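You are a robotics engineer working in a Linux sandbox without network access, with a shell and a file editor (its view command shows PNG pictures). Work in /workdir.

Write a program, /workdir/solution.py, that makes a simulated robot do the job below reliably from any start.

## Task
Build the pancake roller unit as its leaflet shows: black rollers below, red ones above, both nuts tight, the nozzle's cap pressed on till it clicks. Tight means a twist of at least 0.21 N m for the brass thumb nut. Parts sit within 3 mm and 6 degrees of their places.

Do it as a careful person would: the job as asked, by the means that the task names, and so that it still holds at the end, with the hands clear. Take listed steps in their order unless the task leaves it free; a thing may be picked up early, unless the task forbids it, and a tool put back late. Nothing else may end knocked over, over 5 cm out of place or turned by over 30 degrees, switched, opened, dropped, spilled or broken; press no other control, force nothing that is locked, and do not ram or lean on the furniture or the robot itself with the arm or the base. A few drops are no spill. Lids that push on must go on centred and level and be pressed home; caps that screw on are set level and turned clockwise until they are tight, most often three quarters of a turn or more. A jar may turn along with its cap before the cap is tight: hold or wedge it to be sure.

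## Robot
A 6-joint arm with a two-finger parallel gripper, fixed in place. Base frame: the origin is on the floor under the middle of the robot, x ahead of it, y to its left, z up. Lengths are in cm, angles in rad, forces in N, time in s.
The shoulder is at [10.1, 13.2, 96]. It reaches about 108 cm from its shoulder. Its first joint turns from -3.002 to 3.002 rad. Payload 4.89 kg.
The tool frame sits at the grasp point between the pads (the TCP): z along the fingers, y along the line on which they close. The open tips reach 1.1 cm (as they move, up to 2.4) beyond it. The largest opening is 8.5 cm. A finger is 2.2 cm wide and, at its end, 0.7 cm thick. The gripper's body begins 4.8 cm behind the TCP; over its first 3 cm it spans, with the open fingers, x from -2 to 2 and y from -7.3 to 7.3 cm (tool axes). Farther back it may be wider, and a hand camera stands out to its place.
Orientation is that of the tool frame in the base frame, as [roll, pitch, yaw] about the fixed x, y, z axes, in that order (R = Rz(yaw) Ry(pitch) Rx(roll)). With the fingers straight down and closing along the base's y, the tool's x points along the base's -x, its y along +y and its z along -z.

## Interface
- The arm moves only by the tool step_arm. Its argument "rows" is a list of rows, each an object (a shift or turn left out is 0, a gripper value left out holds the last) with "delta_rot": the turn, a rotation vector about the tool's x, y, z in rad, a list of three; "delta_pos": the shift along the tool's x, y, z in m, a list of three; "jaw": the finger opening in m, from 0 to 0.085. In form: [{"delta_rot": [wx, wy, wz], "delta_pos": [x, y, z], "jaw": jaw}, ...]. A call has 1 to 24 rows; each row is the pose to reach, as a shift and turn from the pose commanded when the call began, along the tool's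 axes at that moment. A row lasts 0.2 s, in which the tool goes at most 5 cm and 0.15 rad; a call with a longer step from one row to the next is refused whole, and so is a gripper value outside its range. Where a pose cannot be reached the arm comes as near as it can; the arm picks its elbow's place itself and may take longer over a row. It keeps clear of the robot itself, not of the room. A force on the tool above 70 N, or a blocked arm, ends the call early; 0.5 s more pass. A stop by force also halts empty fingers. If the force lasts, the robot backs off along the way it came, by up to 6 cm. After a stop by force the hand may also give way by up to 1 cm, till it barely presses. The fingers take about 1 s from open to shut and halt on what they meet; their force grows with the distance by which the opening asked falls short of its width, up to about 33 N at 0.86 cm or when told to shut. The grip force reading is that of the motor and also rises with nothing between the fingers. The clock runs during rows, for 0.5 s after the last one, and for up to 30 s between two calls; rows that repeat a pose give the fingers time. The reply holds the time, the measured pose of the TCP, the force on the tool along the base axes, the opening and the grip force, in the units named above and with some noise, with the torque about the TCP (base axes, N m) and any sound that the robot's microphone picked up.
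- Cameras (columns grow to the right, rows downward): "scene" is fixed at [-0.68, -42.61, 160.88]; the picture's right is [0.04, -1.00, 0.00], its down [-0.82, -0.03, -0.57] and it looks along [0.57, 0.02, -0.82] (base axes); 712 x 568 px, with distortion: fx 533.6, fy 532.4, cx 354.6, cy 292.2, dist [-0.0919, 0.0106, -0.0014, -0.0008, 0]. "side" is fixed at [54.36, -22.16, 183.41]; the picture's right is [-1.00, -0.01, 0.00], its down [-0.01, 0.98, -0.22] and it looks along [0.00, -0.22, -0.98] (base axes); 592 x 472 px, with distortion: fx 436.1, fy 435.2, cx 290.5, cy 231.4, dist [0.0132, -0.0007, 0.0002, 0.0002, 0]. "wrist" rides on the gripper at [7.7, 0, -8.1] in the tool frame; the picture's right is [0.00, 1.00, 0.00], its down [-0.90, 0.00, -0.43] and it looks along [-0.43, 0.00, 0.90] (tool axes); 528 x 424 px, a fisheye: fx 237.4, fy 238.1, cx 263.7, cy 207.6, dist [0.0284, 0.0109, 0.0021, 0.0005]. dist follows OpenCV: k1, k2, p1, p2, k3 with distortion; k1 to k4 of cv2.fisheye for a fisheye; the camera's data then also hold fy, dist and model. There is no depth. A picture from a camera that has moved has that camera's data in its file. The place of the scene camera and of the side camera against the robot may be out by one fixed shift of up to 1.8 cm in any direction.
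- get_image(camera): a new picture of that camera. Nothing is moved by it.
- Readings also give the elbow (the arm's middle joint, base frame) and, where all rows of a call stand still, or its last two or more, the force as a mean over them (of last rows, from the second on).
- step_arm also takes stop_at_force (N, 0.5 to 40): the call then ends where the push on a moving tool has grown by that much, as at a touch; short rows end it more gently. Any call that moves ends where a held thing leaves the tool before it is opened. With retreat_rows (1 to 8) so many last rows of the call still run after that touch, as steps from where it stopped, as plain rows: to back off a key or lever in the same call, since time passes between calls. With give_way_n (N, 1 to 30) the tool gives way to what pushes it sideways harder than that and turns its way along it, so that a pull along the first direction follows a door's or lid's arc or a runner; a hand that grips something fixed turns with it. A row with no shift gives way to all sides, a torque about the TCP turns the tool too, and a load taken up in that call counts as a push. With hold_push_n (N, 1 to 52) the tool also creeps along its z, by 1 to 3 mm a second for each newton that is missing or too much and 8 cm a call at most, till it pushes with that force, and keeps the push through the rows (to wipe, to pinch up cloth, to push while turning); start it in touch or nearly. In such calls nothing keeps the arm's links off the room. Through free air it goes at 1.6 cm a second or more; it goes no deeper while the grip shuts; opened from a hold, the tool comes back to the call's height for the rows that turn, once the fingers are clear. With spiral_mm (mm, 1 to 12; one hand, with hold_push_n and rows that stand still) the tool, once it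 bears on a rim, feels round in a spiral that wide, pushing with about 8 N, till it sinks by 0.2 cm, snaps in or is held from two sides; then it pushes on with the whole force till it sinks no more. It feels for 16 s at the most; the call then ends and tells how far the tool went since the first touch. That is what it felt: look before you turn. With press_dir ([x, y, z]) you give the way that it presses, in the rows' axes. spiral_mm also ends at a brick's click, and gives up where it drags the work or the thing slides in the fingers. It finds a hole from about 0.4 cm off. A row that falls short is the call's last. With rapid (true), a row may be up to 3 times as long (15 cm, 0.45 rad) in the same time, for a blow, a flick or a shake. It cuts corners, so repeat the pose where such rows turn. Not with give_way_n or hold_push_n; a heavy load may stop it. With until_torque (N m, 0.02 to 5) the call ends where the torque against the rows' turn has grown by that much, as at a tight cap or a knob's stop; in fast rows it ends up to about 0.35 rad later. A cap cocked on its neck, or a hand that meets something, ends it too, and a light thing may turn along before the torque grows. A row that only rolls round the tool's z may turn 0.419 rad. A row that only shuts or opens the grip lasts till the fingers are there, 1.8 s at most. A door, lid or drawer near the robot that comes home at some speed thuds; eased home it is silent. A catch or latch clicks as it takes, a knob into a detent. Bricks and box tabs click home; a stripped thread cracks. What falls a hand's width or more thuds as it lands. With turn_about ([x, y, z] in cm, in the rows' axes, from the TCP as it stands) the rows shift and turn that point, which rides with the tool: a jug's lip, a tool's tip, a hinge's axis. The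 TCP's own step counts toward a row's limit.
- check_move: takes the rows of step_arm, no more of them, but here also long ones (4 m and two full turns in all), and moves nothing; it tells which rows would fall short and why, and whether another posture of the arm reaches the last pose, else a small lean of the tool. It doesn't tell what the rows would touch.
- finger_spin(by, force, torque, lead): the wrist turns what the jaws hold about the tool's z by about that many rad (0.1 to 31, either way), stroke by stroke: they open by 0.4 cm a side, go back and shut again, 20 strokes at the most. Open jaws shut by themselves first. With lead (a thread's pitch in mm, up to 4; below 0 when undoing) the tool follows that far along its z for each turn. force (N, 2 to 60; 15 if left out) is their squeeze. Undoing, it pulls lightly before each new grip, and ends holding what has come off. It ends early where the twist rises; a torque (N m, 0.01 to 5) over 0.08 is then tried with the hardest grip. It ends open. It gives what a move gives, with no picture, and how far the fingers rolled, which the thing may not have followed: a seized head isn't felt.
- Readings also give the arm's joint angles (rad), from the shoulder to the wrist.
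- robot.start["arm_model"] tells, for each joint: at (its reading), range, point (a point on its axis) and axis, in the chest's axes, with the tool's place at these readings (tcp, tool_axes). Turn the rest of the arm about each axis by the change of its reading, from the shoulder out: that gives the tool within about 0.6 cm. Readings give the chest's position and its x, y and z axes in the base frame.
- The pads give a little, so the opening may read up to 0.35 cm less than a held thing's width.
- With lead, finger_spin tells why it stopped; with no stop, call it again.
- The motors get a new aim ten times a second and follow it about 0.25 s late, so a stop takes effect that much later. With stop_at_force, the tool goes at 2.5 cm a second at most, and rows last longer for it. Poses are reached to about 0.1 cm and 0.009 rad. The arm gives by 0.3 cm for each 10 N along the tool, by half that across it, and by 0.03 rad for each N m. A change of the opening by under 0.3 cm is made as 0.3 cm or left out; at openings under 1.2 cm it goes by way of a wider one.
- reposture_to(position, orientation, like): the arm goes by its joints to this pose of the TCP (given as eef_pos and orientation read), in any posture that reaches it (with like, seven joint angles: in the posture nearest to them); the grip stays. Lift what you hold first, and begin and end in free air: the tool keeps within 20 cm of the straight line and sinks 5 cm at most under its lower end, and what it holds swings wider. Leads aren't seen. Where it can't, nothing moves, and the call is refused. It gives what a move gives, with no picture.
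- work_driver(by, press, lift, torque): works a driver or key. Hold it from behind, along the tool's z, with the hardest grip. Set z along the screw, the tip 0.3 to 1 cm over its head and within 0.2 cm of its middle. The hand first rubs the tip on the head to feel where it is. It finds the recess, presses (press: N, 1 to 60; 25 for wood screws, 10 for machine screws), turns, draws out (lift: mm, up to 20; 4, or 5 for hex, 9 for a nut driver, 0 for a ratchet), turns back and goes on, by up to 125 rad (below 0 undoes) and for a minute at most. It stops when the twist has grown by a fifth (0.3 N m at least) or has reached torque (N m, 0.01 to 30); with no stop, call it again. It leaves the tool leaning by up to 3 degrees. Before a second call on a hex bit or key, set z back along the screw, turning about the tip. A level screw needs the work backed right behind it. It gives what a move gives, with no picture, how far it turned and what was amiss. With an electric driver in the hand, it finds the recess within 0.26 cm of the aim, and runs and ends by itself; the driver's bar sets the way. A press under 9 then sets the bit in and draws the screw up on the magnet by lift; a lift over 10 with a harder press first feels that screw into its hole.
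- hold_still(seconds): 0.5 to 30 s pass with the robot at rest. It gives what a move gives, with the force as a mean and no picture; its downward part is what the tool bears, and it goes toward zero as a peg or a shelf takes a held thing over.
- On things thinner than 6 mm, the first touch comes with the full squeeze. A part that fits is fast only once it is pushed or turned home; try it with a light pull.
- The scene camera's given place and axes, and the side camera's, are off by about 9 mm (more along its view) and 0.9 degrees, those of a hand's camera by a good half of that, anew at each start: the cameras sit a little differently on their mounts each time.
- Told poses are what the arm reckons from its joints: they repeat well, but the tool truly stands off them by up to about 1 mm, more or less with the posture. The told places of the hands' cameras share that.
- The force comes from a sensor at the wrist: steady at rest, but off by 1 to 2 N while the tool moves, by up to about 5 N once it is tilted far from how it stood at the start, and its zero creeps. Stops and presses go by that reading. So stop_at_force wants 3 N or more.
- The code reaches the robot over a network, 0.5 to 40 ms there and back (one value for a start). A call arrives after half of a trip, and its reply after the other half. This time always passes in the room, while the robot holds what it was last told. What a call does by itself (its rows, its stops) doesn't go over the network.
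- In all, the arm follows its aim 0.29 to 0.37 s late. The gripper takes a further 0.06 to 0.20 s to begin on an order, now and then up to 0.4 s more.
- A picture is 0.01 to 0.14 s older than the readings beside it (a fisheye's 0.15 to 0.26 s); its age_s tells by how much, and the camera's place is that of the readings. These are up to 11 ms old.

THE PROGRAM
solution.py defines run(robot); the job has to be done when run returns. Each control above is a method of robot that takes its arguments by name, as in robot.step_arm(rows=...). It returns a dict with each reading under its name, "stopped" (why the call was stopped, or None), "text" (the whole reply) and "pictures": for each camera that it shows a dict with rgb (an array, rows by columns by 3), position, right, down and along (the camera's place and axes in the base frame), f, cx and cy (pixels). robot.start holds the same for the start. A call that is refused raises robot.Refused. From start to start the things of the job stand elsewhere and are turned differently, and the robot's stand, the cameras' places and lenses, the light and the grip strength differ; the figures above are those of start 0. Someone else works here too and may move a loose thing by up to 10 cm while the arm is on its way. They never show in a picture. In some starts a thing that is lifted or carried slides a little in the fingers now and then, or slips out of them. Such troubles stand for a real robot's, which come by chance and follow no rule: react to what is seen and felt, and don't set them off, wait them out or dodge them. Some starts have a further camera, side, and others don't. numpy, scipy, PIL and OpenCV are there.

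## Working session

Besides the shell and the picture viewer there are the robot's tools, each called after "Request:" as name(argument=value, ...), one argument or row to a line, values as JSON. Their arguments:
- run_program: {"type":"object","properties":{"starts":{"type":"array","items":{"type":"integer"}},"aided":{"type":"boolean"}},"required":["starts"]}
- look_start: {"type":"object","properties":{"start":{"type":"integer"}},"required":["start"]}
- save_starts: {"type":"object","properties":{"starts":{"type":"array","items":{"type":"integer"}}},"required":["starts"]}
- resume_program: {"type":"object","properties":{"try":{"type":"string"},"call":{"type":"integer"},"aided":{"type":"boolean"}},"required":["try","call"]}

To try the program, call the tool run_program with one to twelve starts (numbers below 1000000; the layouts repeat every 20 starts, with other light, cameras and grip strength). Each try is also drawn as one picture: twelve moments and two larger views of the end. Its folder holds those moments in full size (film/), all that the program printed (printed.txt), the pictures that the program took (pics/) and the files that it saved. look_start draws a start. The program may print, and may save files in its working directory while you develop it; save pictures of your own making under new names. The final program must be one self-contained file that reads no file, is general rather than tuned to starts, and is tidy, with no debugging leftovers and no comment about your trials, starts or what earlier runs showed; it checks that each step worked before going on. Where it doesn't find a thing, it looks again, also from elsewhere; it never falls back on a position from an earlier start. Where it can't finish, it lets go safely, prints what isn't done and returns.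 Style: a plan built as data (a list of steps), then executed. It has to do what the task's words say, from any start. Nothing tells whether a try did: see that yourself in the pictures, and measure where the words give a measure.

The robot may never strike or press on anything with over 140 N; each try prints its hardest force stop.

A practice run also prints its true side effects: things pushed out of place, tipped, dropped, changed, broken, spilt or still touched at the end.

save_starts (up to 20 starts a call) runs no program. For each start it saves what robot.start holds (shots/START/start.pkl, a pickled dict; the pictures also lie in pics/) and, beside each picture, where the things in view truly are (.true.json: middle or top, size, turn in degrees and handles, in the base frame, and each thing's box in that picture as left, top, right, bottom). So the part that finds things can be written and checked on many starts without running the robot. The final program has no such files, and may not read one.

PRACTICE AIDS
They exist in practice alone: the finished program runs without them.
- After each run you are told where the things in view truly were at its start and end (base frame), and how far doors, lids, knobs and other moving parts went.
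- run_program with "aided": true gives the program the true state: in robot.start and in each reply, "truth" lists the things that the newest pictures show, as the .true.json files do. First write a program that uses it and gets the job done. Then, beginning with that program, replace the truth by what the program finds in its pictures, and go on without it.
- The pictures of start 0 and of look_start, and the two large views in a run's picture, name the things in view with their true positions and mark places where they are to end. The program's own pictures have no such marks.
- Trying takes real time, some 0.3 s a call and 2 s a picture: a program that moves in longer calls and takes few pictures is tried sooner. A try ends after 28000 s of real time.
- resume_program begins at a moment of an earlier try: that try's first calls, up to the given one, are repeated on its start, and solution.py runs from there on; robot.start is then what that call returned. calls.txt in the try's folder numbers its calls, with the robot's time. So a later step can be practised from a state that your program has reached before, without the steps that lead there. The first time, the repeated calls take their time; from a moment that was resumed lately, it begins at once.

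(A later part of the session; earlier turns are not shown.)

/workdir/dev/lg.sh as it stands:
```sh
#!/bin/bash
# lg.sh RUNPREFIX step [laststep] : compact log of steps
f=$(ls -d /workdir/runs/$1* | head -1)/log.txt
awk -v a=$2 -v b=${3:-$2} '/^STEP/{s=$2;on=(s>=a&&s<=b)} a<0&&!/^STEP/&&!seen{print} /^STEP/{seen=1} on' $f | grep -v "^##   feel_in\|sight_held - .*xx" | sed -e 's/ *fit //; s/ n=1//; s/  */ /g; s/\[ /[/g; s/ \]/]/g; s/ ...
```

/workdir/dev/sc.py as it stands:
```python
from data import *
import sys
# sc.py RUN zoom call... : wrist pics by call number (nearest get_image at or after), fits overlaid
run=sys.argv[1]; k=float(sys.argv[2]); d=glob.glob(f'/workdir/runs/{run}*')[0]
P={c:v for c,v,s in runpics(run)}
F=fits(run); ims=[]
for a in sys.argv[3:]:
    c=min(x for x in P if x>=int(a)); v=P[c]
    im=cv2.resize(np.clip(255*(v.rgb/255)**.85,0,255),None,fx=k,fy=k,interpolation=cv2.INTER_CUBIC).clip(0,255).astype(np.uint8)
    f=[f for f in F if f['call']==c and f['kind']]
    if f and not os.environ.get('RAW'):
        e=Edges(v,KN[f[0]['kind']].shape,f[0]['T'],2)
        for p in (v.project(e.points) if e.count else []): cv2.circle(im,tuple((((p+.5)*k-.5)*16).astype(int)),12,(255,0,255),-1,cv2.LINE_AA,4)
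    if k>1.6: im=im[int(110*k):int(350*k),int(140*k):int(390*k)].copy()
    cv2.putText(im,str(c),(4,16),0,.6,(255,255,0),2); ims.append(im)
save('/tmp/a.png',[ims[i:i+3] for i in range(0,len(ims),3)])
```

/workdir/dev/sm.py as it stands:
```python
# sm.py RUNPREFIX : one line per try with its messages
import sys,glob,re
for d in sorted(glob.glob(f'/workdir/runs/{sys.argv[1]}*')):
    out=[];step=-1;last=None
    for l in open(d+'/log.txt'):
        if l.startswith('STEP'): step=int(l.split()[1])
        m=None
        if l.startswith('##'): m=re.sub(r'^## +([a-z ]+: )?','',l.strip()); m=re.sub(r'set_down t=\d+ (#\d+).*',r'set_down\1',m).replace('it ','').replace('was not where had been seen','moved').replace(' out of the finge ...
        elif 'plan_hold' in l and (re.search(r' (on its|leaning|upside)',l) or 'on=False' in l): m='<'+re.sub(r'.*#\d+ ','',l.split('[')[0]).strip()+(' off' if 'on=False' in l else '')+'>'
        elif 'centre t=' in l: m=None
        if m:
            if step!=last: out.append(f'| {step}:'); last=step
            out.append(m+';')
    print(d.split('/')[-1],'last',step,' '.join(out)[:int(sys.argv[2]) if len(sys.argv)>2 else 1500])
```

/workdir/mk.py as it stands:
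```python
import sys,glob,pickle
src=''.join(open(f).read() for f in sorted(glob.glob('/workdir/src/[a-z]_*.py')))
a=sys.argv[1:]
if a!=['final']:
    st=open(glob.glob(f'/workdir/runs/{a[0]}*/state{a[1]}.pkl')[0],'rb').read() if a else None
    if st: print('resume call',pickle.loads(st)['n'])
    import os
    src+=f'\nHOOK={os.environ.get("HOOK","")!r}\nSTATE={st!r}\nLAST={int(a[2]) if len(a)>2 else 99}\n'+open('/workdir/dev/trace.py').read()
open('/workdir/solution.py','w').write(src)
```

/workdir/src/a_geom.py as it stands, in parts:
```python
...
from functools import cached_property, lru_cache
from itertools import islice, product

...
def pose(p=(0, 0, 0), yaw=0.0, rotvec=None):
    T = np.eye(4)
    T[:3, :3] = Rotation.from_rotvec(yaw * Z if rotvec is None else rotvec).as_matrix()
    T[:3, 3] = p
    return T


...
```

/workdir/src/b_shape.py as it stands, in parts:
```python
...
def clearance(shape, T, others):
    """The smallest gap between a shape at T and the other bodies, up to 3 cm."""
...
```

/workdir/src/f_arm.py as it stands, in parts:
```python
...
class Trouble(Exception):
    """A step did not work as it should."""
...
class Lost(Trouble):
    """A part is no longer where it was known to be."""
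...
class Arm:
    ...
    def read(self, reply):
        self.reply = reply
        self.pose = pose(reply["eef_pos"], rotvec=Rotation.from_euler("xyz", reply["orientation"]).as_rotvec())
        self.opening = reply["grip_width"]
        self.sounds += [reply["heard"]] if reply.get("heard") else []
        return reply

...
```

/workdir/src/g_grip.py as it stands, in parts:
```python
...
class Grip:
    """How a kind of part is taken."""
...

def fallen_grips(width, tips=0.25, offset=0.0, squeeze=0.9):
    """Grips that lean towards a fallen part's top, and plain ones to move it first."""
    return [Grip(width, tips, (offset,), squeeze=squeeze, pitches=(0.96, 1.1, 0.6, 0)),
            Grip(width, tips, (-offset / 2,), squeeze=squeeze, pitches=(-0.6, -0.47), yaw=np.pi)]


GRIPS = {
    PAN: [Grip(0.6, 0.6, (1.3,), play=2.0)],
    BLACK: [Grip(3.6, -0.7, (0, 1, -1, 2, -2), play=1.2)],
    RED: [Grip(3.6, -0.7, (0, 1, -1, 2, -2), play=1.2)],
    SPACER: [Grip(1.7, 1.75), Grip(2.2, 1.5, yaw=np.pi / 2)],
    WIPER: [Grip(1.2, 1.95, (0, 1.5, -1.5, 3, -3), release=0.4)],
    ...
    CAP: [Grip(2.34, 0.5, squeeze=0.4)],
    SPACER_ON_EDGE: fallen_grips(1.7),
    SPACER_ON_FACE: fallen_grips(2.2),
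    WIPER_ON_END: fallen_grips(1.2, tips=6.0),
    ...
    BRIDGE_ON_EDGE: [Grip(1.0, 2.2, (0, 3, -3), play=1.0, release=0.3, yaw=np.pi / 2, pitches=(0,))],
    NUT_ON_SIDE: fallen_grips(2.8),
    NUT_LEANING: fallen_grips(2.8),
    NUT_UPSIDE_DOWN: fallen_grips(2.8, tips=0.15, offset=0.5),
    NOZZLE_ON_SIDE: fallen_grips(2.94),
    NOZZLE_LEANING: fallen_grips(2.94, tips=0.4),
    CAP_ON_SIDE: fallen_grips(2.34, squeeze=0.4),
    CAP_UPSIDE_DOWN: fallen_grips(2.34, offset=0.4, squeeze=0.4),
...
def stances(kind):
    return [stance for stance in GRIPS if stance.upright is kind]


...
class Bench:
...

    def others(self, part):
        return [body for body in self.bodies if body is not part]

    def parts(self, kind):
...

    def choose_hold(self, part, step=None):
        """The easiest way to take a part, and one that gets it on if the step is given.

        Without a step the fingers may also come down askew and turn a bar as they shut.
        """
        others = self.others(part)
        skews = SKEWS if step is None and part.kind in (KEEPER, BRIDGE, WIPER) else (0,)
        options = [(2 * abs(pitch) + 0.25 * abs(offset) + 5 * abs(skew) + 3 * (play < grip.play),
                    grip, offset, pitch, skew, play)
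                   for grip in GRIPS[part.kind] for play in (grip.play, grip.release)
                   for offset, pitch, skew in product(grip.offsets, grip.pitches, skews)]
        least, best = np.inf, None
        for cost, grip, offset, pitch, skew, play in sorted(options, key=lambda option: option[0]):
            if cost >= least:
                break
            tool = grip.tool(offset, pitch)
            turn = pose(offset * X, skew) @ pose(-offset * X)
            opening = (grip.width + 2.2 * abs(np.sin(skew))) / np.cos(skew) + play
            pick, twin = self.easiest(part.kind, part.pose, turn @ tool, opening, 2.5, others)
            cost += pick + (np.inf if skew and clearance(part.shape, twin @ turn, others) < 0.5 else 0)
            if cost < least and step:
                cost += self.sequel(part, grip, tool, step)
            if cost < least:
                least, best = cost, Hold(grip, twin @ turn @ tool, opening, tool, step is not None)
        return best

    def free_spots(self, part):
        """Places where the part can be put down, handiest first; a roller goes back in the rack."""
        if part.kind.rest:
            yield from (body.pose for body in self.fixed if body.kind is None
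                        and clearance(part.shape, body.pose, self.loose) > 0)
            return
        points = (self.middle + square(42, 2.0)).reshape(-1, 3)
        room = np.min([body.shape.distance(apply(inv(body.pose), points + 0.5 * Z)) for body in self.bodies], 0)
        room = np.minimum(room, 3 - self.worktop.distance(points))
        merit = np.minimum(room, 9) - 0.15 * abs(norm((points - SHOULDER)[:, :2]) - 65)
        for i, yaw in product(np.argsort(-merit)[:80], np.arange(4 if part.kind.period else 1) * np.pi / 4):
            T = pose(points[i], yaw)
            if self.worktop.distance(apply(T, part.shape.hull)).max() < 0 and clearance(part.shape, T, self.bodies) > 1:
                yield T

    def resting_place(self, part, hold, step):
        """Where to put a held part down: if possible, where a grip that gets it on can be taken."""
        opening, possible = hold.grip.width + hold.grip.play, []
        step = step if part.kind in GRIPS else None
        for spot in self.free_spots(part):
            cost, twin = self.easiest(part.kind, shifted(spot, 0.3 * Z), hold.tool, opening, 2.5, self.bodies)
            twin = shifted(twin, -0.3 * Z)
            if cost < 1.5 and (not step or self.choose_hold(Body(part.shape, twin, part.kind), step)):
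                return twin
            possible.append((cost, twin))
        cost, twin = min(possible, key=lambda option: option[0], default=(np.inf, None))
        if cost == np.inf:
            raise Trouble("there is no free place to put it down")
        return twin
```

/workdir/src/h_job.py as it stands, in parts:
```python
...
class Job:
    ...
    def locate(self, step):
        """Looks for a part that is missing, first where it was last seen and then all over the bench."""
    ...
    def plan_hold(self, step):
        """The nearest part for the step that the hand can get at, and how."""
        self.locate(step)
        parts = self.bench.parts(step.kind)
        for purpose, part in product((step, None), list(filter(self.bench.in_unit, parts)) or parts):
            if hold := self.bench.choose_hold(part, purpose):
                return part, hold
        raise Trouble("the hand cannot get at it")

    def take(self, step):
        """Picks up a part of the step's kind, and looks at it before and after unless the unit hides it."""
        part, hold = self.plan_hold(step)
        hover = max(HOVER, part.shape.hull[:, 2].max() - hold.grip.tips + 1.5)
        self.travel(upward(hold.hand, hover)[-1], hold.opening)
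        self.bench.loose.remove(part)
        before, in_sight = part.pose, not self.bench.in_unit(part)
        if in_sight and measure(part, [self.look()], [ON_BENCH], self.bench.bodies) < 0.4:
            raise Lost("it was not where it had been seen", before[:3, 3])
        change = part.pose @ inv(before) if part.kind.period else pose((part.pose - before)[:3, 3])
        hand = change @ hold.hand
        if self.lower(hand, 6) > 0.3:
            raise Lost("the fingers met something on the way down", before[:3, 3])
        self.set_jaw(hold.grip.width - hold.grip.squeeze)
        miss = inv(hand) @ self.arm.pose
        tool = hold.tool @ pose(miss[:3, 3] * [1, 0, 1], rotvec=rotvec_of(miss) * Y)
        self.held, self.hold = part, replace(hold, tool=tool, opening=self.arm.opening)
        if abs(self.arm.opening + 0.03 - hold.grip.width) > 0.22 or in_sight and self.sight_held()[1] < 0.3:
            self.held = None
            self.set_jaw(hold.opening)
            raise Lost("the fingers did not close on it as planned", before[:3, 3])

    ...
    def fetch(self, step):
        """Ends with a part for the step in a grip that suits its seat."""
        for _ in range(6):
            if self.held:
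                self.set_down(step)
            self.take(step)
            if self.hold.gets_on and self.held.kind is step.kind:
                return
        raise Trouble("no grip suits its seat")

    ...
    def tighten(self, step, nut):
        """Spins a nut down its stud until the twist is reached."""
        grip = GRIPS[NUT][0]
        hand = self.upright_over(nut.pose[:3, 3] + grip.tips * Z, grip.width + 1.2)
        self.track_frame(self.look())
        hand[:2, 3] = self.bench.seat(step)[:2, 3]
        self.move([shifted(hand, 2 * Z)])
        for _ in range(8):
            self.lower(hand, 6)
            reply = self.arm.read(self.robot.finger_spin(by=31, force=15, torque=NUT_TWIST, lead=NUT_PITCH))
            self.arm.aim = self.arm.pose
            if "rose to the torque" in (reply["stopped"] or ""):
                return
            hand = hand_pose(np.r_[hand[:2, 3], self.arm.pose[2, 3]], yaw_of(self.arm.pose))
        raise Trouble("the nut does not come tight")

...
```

```bash
cd /workdir; python3 dev/sm.py 026 500; sh dev/lg.sh 026_start48 6 | cut -c1-200 | head -70
```

```text
026_start40 last 16 | 5: moved; <spacer on its edge>; set_down#147;
026_start41 last 16 
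026_start42 last 16 
026_start43 last 16 | 12: <bridge off>; the fingers did not close on as planned; <bridge off>; the fingers did not close on as planned;
026_start44 last 16 | 0: slipped; | 2: slipped;
026_start45 last 16 
026_start46 last 16 | 9: slipped;
026_start47 last 16 
026_start48 last 6 | 6: moved; the hand cannot get at it; the hand cannot get at it; the hand cannot get at it; the hand cannot get at it; the hand cannot get at it; the hand cannot get at it; the hand cannot get at it; Stopped: could not be put in. Not done: spacer, red roller, red roller, wiper, keeper bar, keeper bar, bridge, thumb nut, thumb nut, nozzle, cap;
026_start49 last 16 | 10: slipped;
STEP 6 spacer #136 t=318 cpu=101
 plan_hold t=318 #136 spacer [41.12 -65.88] pitch=-0.15 off=0.4 open=3.1 on=True
take spacer #139 sup=0.00 d=[-0.02 -0.1 0] r=[0 0 1.2]
## spacer: it was not where it had been seen
search_near wiper #142 n=4 sup=0.91 d=[-0.03 0.02 0] r=[0 0 0.1]
search_near bridge #142 n=4 sup=0.92 d=[0.01 0.02 0] r=[0 0 0.1]
search_near keeper bar #142 n=4 sup=0.81 d=[0.01 0.04 0] r=[0 0 0]
 find spacer [(2, 3.2, [44.3, -57.0, 74.0])]
## spacer: the hand cannot get at it
## spacer: the hand cannot get at it
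## spacer: the hand cannot get at it
## spacer: the hand cannot get at it
## spacer: the hand cannot get at it
## spacer: the hand cannot get at it
## spacer: the hand cannot get at it
## Stopped: it could not be put in. Not done: spacer, red roller, red roller, wiper, keeper bar, keeper bar, bridge, thumb nut, thumb nut, nozzle, cap
```

View /workdir/runs/026_start48/film.png

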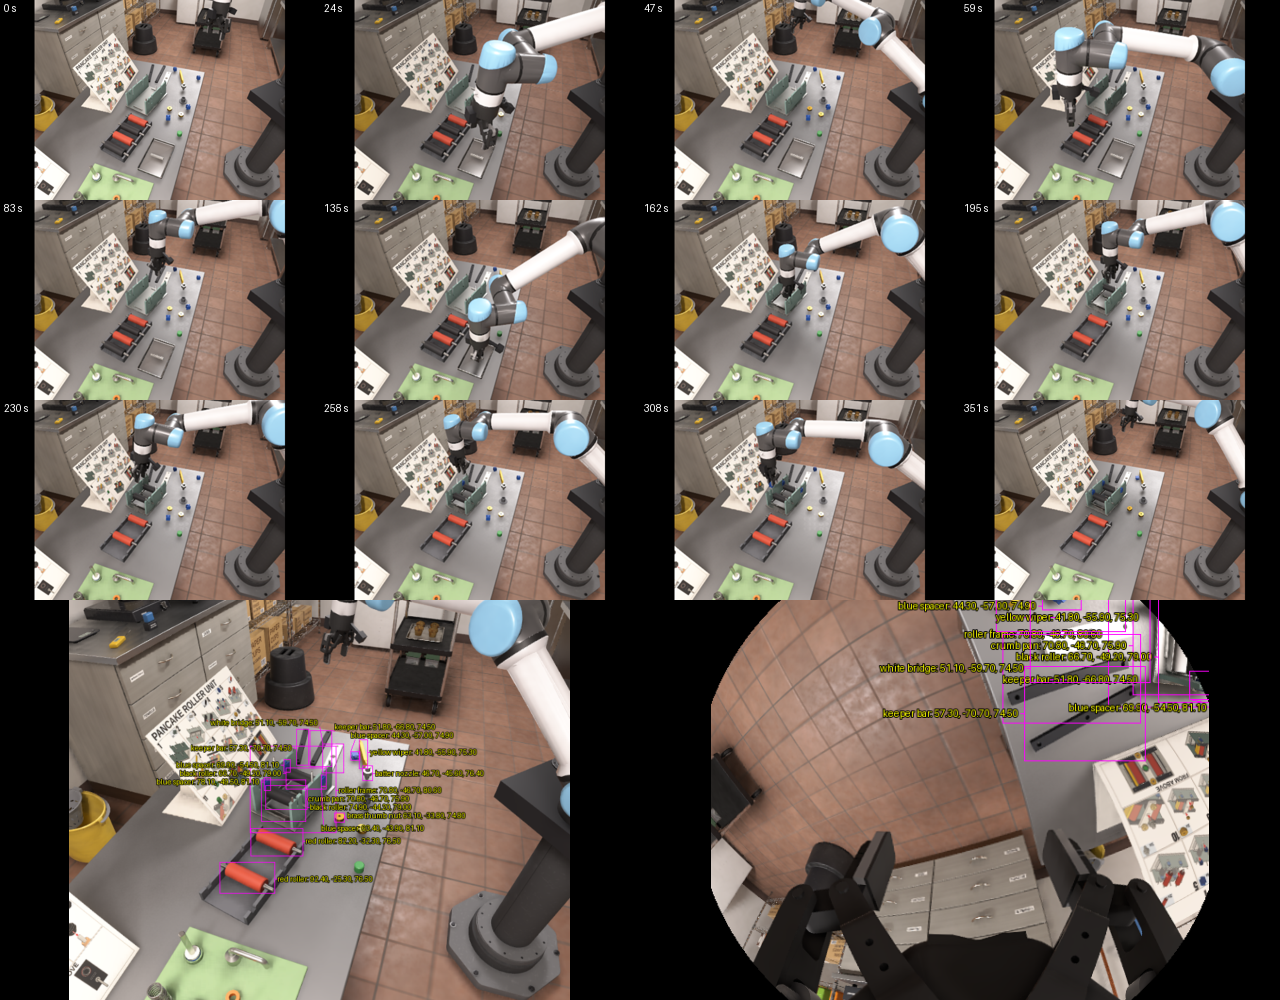

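```bash
cd /workdir && sh dev/lg.sh 026_start43 12 | cut -c1-200 | head -50; cd dev; RAW=1 python3 sc.py 026_start48 1.2 142 144 146 148
```

```text
STEP 12 bridge #227 t=478 cpu=106
 plan_hold t=478 #227 bridge [62.79 -80.81] pitch=-0.45 off=1.0 open=7.7 on=False
take bridge #230 sup=0.80 d=[0.02 0.02 0] r=[0 0 0.2]
 lower t=488 #231 left=-0.06 F=[-1.0, -0.8, -0.4] 
 set_jaw t=491 #232 open=2.52 g=2.7
 set_jaw t=494 #233 open=7.76 g=0.1
## bridge: the fingers did not close on it as planned
 find bridge [(0, 3.39, [62.6, -80.7, 74.0])]
 plan_hold t=507 #242 bridge [62.57 -80.7] pitch=-0.45 off=1.0 open=5.8 on=False
take bridge #244 sup=0.91 d=[-0.02 -0.01 0] r=[0 0 0]
 lower t=518 #245 left=-0.05 F=[-0.8, -0.5, -0.6] 
 set_jaw t=521 #246 open=3.48 g=31.4
held bridge #247 sup=0.28 d=[-0.08 -0.01 0.04] r=[0 0 0]
 set_jaw t=523 #248 open=5.84 g=0.1
## bridge: the fingers did not close on it as planned
 find bridge [(0, 3.31, [62.7, -80.7, 74.0])]
 plan_hold t=536 #257 bridge [62.69 -80.74] pitch=-0.45 off=1.0 open=4.8 on=True
take bridge #259 sup=0.90 d=[0.02 -0.02 0] r=[0 0 -0.1]
 lower t=548 #260 left=0.03 F=[-0.7, -0.5, -0.8] 
 set_jaw t=551 #261 open=3.4 g=37.7
held bridge #262 sup=0.94 d=[-0.13 0.01 0] r=[0 0.3 -0.1]
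 lower t=561 #265 left=-0.02 F=[1.2, -0.2, 0.3] 
held bridge #266 sup=0.88 d=[0.05 -0.01 -0.02] r=[0 0 -0.1]
frame #266 sup=0.59 d=[-0.02 -0.04 0] r=[0 0 0]
 lower t=565 #268 left=0.15 F=[1.2, -0.3, 2.5] 
 set_jaw t=567 #269 open=4.2 g=0.0
frame #271 sup=0.53 d=[-0.02 0.03 0] r=[0 0 0.1]
inspect bridge #271 sup=0.84 d=[-0.02 -0.03 0] r=[0 0 -0.1]
```

View /tmp/a.png

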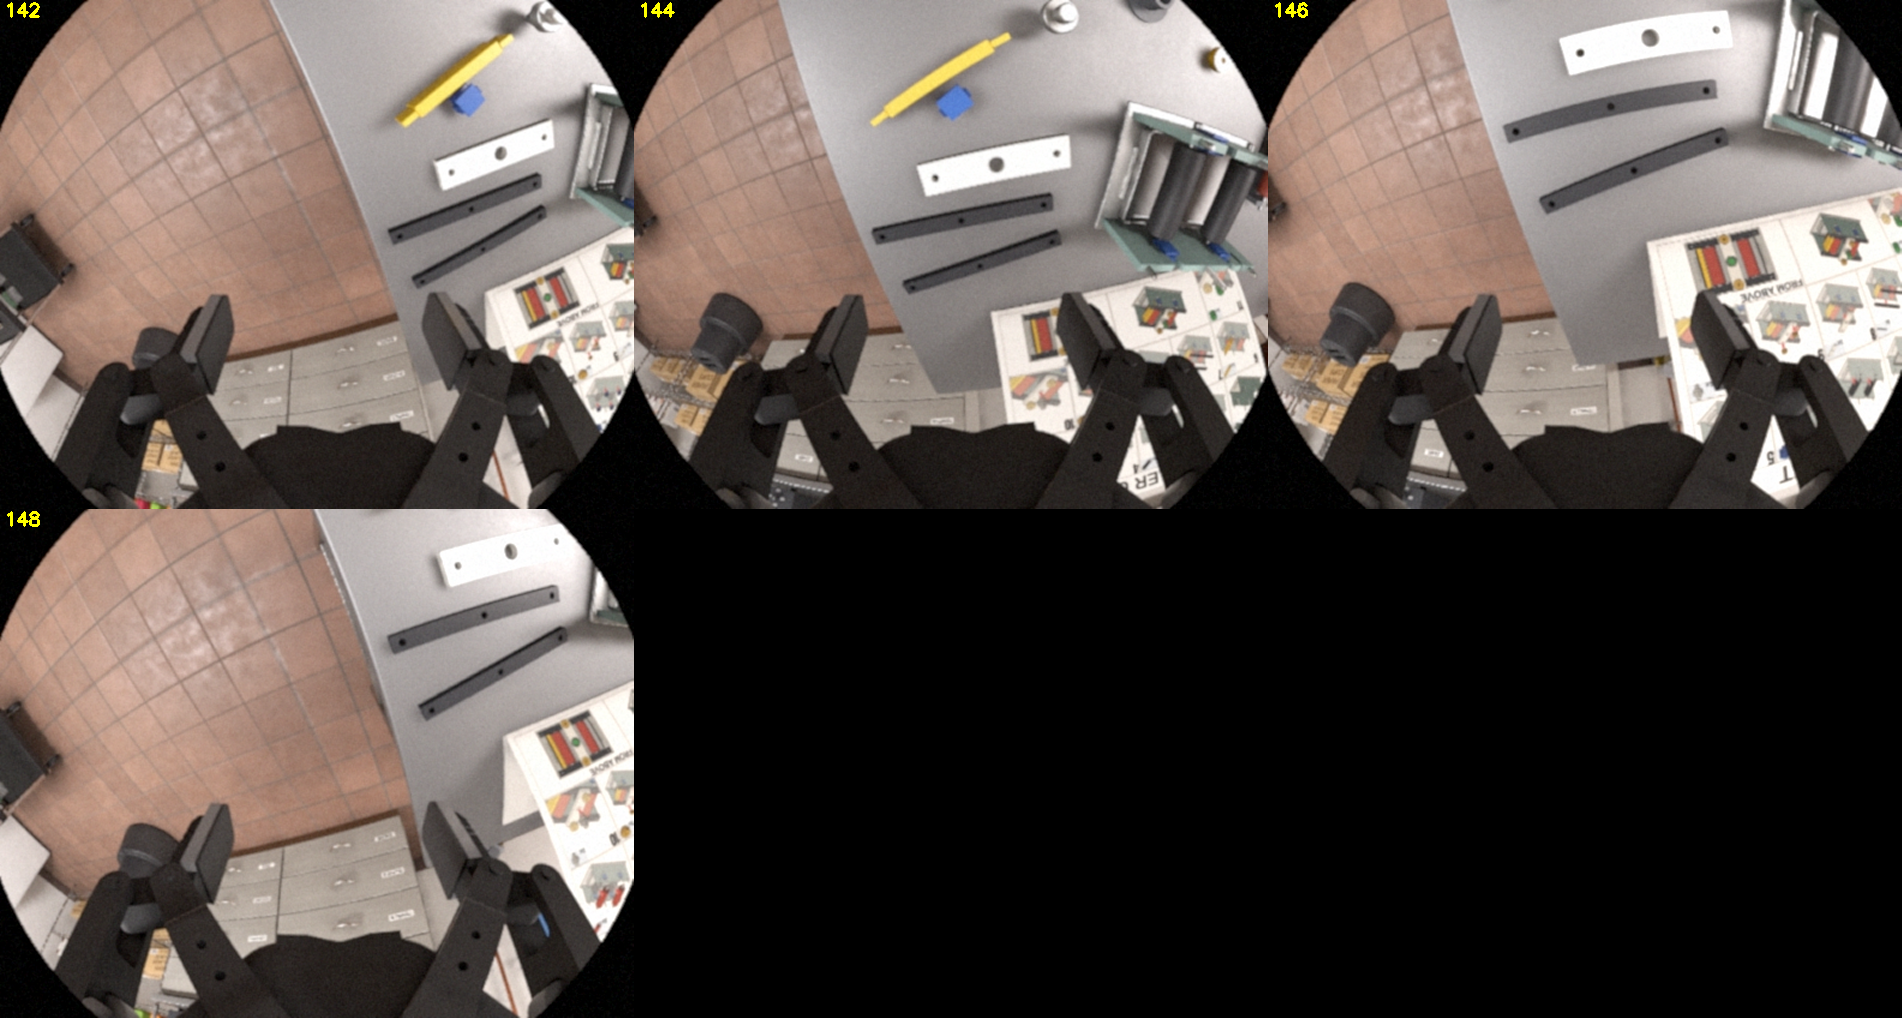

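```bash
cd /workdir && python3 - <<'E'
def sub(f,a,b):
    s=open(f).read(); assert s.count(a)==1,(f,a,s.count(a)); open(f,'w').write(s.replace(a,b))
g='src/g_grip.py'; h='src/h_job.py'
sub(g,'''def fallen_grips(width, tips=0.25, offset=0.0, squeeze=0.9):
    """Grips that lean towards a fallen part's top, and plain ones to move it first."""
    return [Grip(width, tips, (offset,), squeeze=squeeze, pitches=(0.96, 1.1, 0.6, 0)),
            Grip(width, tips, (-offset / 2,), squeeze=squeeze, pitches=(-0.6, -0.47), yaw=np.pi)]
''','''def fallen_grips(width, length=0.0, tips=0.25, offset=0.0, squeeze=0.9):
    """Grips that lean towards a fallen part's top, and plain ones, also by its ends, to move it first."""
    return [Grip(width, tips, (offset,), squeeze=squeeze, pitches=(0.96, 1.1, 0.6, 0.3, 0)),
            Grip(width, tips, (-offset / 2,), squeeze=squeeze, pitches=(-0.6, -0.47, 0.3), yaw=np.pi),
            *([Grip(length, tips, (0, 0.5, -0.5), squeeze=squeeze, yaw=np.pi / 2)] if length else [])]
''')
sub(g,'SPACER_ON_EDGE: fallen_grips(1.7)','SPACER_ON_EDGE: fallen_grips(1.7, 3.2)')
sub(g,'SPACER_ON_FACE: fallen_grips(2.2)','SPACER_ON_FACE: fallen_grips(2.2, 3.2)')
sub(g,'NUT_ON_SIDE: fallen_grips(2.8)','NUT_ON_SIDE: fallen_grips(2.8, 1.6)')
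sub(g,'NOZZLE_ON_SIDE: fallen_grips(2.94)','NOZZLE_ON_SIDE: fallen_grips(2.94, 4.8)')
sub(g,'CAP_ON_SIDE: fallen_grips(2.34, squeeze=0.4)','CAP_ON_SIDE: fallen_grips(2.34, 1.8, squeeze=0.4)')
sub(g,'''    def choose_hold(self, part, step=None):
        """The easiest way to take a part, and one that gets it on if the step is given.

        Without a step the fingers may also come down askew and turn a bar as they shut.
        """
        others = self.others(part)
''','''    def choose_hold(self, part, step=None, without=None):
        """The easiest way to take a part, and one that gets it on if the step is given.

        Without a step the fingers may also come down askew and turn a bar as they shut.
        """
        others = self.others(part, without)
''')
sub(g,'''    def others(self, part):
        return [body for body in self.bodies if body is not part]
''','''    def others(self, *parts):
        return [body for body in self.bodies if body not in parts]
''')
sub(g,'''    def free_spots(self, part):''','''    def in_the_way(self, part):
        """The loose neighbours of a part without which the hand would get at it; else all of them."""
        near = [body for body in self.loose if body is not part and clearance(part.shape, part.pose, [body]) < 3]
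        return [body for body in near if self.choose_hold(part, without=body)] or near

    def free_spots(self, part):''')
sub(g,'step = step if part.kind in GRIPS else None','step = step if step and part.kind in stances(step.kind) else None')
sub(h,'''        """The nearest part for the step that the hand can get at, and how."""
        self.locate(step)
        parts = self.bench.parts(step.kind)
        for purpose, part in product((step, None), list(filter(self.bench.in_unit, parts)) or parts):
            if hold := self.bench.choose_hold(part, purpose):
                return part, hold
        raise Trouble("the hand cannot get at it")
''','''        """The nearest part for the step that the hand can get at, or else one that is in the way, and how."""
        self.locate(step)
        bench, parts = self.bench, self.bench.parts(step.kind)
        parts = list(filter(bench.in_unit, parts)) or parts
        for purpose, part in product((step, None), parts):
            if hold := bench.choose_hold(part, purpose):
                return part, hold
        for part in chain.from_iterable(map(bench.in_the_way, parts)):
            if hold := bench.choose_hold(part):
                return part, hold
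        raise Lost("the hand cannot get at it", parts[0].pose[:3, 3])
''')
sub('src/a_geom.py','import islice, product','import chain, islice, product')
sub(h,'''        for _ in range(6):
            if self.held:''','''        for _ in range(8):
            if self.held:''')
sub(h,'''        """Picks up a part of the step's kind, and looks at it before and after unless the unit hides it."""''','''        """Picks up a part for the step, and looks at it before and after unless the unit hides it."""''')
E
HOOK="del PLAN[10:]" python3 mk.py 026_start48 6
```

```text
resume call 136
```

Request:
resume_program(
  try="runs/026_start48",
  call=136,
)

```text
start 48: the program ran to its end; ended at 537 s after 102 calls; force stops 0; side effects: none; picture: runs/027_start48/film.png
truly, at the start (base frame, cm): roller frame middle [70.8, -46.7, 80.6], turned 31.0 degrees; crumb pan middle [82.2, -10.6, 74.9], turned -139.0 degrees; black roller middle [97.5, -21.7, 76.5], turned -145.0 degrees; black roller middle [87.3, -28.8, 76.5], turned -145.0 degrees; red roller middle [82.2, -32.3, 76.5], turned -145.0 degrees; red roller middle [92.4, -25.3, 76.5], turned -145.0 degrees; blue spacer middle [67.3, -28.0, 75.6], turned -29.0 degrees; blue spacer middle [53.6, -30.0, 75.6], turned -17.0 degrees; blue spacer middle [41.1, -65.8, 75.6], turned 167.0 degrees; blue spacer middle [32.3, -50.1, 75.6], turned -18.0 degrees; yellow wiper middle [41.8, -55.9, 75.3], turned -23.0 degrees; keeper bar middle [51.8, -66.8, 74.5], turned -133.0 degrees; keeper bar middle [57.3, -70.7, 74.5], turned -123.0 degrees; white bridge middle [51.1, -59.7, 74.5], turned -42.0 degrees; batter nozzle middle [46.7, -45.6, 76.4], turned -19.0 degrees; brass thumb nut middle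 [63.1, -33.8, 74.8], turned -169.0 degrees
truly, at the end (base frame, cm): roller frame middle [70.8, -46.7, 80.6], turned 31.0 degrees; crumb pan middle [70.8, -46.7, 75.9], turned -148.0 degrees; black roller middle [74.9, -44.2, 79.0], turned -148.0 degrees; black roller middle [66.7, -49.2, 79.0], turned -148.0 degrees; red roller middle [66.8, -49.1, 83.2], turned -149.0 degrees; red roller middle [75.0, -44.1, 83.2], turned -149.0 degrees; blue spacer middle [78.1, -49.5, 81.1], turned 31.0 degrees; blue spacer middle [70.0, -54.5, 81.1], turned 31.0 degrees; blue spacer middle [71.7, -38.9, 81.1], turned -149.0 degrees; blue spacer middle [63.5, -43.9, 81.1], turned 31.0 degrees; yellow wiper middle [77.1, -42.8, 82.3], turned 32.0 degrees; keeper bar middle [51.8, -66.8, 74.5], turned -133.0 degrees; keeper bar middle [57.3, -70.7, 74.5], turned -123.0 degrees; white bridge middle [51.1, -59.7, 74.5], turned -42.0 degrees; batter nozzle middle [46.7, -45.6, 76.4], turned -19.0 degrees; brass thumb nut middle [63.1, -33.8, 74.8], turned -169.0 degrees
```

```bash
cd /workdir && sh dev/lg.sh 027_start48 6 | cut -c1-200 | head -70
```

```text
STEP 6 spacer #136 t=318 cpu=0
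 plan_hold t=318 #136 spacer [41.12 -65.88] pitch=-0.15 off=0.4 open=3.1 on=True
take spacer #139 sup=0.01 d=[-0.02 -0.13 0] r=[0 0 -0.5]
## spacer: it was not where it had been seen
search_near wiper #142 n=4 sup=0.91 d=[-0.04 0.04 0] r=[0 0 0.2]
search_near bridge #142 n=4 sup=0.90 d=[0.03 0.02 0] r=[0 0 0]
search_near keeper bar #142 n=4 sup=0.87 d=[0.01 0.04 0] r=[0 0 0]
 find spacer [(2, 3.29, [44.3, -57.0, 74.0])]
 plan_hold t=339 #148 spacer on its face [44.29 -57.04] pitch=-0.00 off=-0.0 open=4.6 on=False
take spacer on its face #150 sup=0.76 d=[0.02 -0.05 0] r=[0 0 -0.3]
 lower t=353 #151 left=0.03 F=[0.2, -0.2, 0.2] 
 set_jaw t=356 #152 open=3.19 g=21.8
held spacer on its face #153 sup=0.47 d=[0 -0.05 0] r=[0 0 0]
 ! 155 step_arm  13: the held thing left the toolNone [78.76, -15.04, 82.12] 2.32 
## spacer: it slipped out of the fingers
search_near cap #158 n=4 sup=0.84 d=[-0.02 0.02 0] r=[0 0 0]
 find spacer [(2, 3.26, [78.7, -14.6, 74.0])]
 plan_hold t=379 #164 spacer on its face [78.7 -14.59] pitch=-0.47 off=-1.1 open=3.6 on=True
take spacer on its face #166 sup=0.85 d=[0.01 0.03 0] r=[0 0 -0.1]
 lower t=392 #167 left=0.02 F=[0.1, -0.9, -2.2] 
 set_jaw t=394 #168 open=2.2 g=21.6
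held spacer on its face #169 sup=0.67 d=[0.03 0 0.01] r=[0 0 0]
held spacer #172 sup=0.74 d=[0 -0.01 -0.02] r=[0 0 0]
 lower t=408 #173 left=-0.00 F=[-0.3, -2.7, -1.8] 
 lower t=412 #174 left=0.48 F=[0.4, -2.9, -1.6] stop=True
 set_jaw t=414 #175 open=3.0 g=0.1
 set_jaw t=416 #176 open=3.59 g=0.0
## set_down t=416 #176 [78.88 -14.66 73.98]
 plan_hold t=416 #176 spacer [78.83 -14.68] pitch=-0.15 off=0.4 open=3.1 on=True
take spacer #180 sup=0.86 d=[-0.05 0.02 0] r=[0 0 -0.1]
 lower t=430 #181 left=0.02 F=[0.1, -0.3, -0.8] 
 set_jaw t=432 #182 open=1.67 g=16.6
held spacer #183 sup=0.73 d=[-0.06 0.01 0.01] r=[0 0 0]
 lower t=440 #185 left=-0.03 F=[-0.4, -0.2, -0.5] 
held spacer #186 sup=0.78 d=[0 -0.02 0] r=[0 0 0]
frame #186 sup=0.73 d=[-0.01 -0.01 -0.02] r=[0 0 0.2]
 lower t=446 #188 left=0.04 F=[0.0, 0.3, -0.6] 
 set_jaw t=448 #189 open=2.53 g=0.1
frame #191 sup=0.73 d=[0.03 -0.04 0.01] r=[0 0 -0.1]
inspect spacer #191 sup=0.74 d=[0.06 -0.03 0] r=[0 0 -0.2]
```

```bash
cd /workdir && HOOK="del GRIPS[SPACER_ON_FACE][2]; del PLAN[10:]" python3 mk.py 026_start48 6
```

```text
resume call 136
```

Request:
resume_program(
  try="runs/026_start48",
  call=136,
)

```text
start 48: the program ran to its end; ended at 682 s after 161 calls; force stops 0; side effects: none; picture: runs/028_start48/film.png
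truly, at the start (base frame, cm): roller frame middle [70.8, -46.7, 80.6], turned 31.0 degrees; crumb pan middle [82.2, -10.6, 74.9], turned -139.0 degrees; black roller middle [97.5, -21.7, 76.5], turned -145.0 degrees; black roller middle [87.3, -28.8, 76.5], turned -145.0 degrees; red roller middle [82.2, -32.3, 76.5], turned -145.0 degrees; red roller middle [92.4, -25.3, 76.5], turned -145.0 degrees; blue spacer middle [67.3, -28.0, 75.6], turned -29.0 degrees; blue spacer middle [53.6, -30.0, 75.6], turned -17.0 degrees; blue spacer middle [41.1, -65.8, 75.6], turned 167.0 degrees; blue spacer middle [32.3, -50.1, 75.6], turned -18.0 degrees; yellow wiper middle [41.8, -55.9, 75.3], turned -23.0 degrees; keeper bar middle [51.8, -66.8, 74.5], turned -133.0 degrees; keeper bar middle [57.3, -70.7, 74.5], turned -123.0 degrees; white bridge middle [51.1, -59.7, 74.5], turned -42.0 degrees; batter nozzle middle [46.7, -45.6, 76.4], turned -19.0 degrees; brass thumb nut middle [63.1, -33.8, 74.8], turned -169.0 degrees
truly, at the end (base frame, cm): roller frame middle [70.8, -46.7, 80.6], turned 31.0 degrees; crumb pan middle [70.8, -46.7, 75.9], turned -148.0 degrees; black roller middle [74.9, -44.2, 79.0], turned -148.0 degrees; black roller middle [66.7, -49.2, 79.0], turned -148.0 degrees; red roller middle [66.8, -49.2, 83.2], turned -148.0 degrees; red roller middle [75.0, -44.2, 83.2], turned -148.0 degrees; blue spacer middle [78.1, -49.5, 81.1], turned 31.0 degrees; blue spacer middle [69.9, -54.5, 81.1], turned 31.0 degrees; blue spacer middle [71.7, -38.8, 81.1], turned 31.0 degrees; blue spacer middle [63.4, -43.9, 81.1], turned 31.0 degrees; yellow wiper middle [77.1, -42.8, 82.3], turned 31.0 degrees; keeper bar middle [51.8, -66.8, 74.5], turned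 -133.0 degrees; keeper bar middle [57.3, -70.7, 74.5], turned -123.0 degrees; white bridge middle [51.1, -59.7, 74.5], turned -42.0 degrees; batter nozzle middle [46.7, -45.6, 76.4], turned -19.0 degrees; brass thumb nut middle [63.1, -33.8, 74.8], turned -169.0 degrees
```

```bash
cd /workdir && grep -E "STEP|plan_hold|##|find" runs/028_start48/log.txt | cut -c1-200 | head -40
```

```text
STEP 6 spacer #136 t=318 cpu=1
  plan_hold t=318 #136 spacer [ 41.12 -65.88] pitch=-0.15 off=0.4 open=3.1 on=True
## spacer: it was not where it had been seen
    find spacer [(2, 3.27, [44.3, -57.0, 74.0])]
  plan_hold t=339 #148 wiper [ 41.83 -55.99] pitch=-0.00 off=0.0 open=2.6 on=False
##   set_down t=375 #160 [ 78.81 -14.68  74.03]
  plan_hold t=375 #160 spacer on its face [ 44.32 -57.02] pitch=-0.47 off=-1.1 open=3.6 on=True
##   set_down t=415 #175 [ 40.87 -54.7   74.13]
  plan_hold t=415 #175 spacer [ 40.83 -54.68] pitch=0.00 off=0.0 open=3.1 on=True
STEP 7 red roller #191 t=449 cpu=12
  plan_hold t=449 #191 red roller [ 82.2  -32.35] pitch=-0.00 off=0.0 open=4.8 on=True
STEP 8 red roller #205 t=476 cpu=13
  plan_hold t=476 #205 red roller [ 92.4  -25.29] pitch=-0.00 off=0.0 open=4.8 on=True
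STEP 9 wiper #219 t=502 cpu=14
  plan_hold t=502 #219 wiper [ 78.83 -14.68] pitch=0.00 off=0.0 open=2.6 on=True
## wiper: it slipped out of the fingers
    find wiper [(0, 3.05, [78.7, -14.9, 74.0])]
  plan_hold t=529 #234 wiper [ 78.72 -14.87] pitch=-0.00 off=0.0 open=2.6 on=True
## wiper: it slipped out of the fingers
    find wiper [(2, 2.93, [78.7, -12.3, 74.0])]
  plan_hold t=560 #249 wiper on its side [ 78.72 -12.31] pitch=-0.47 off=-0.9 open=4.1 on=True
##   set_down t=596 #261 [ 40.91 -54.81  73.9 ]
  plan_hold t=596 #261 wiper on its end [ 40.84 -54.75] pitch=-0.47 off=-1.1 open=2.6 on=True
##   set_down t=641 #277 [ 40.89 -54.73  73.99]
  plan_hold t=641 #277 wiper [ 40.84 -54.75] pitch=0.00 off=0.0 open=2.6 on=True
```

```bash
cd /workdir && python3 mk.py
```

```text
(no output)
```

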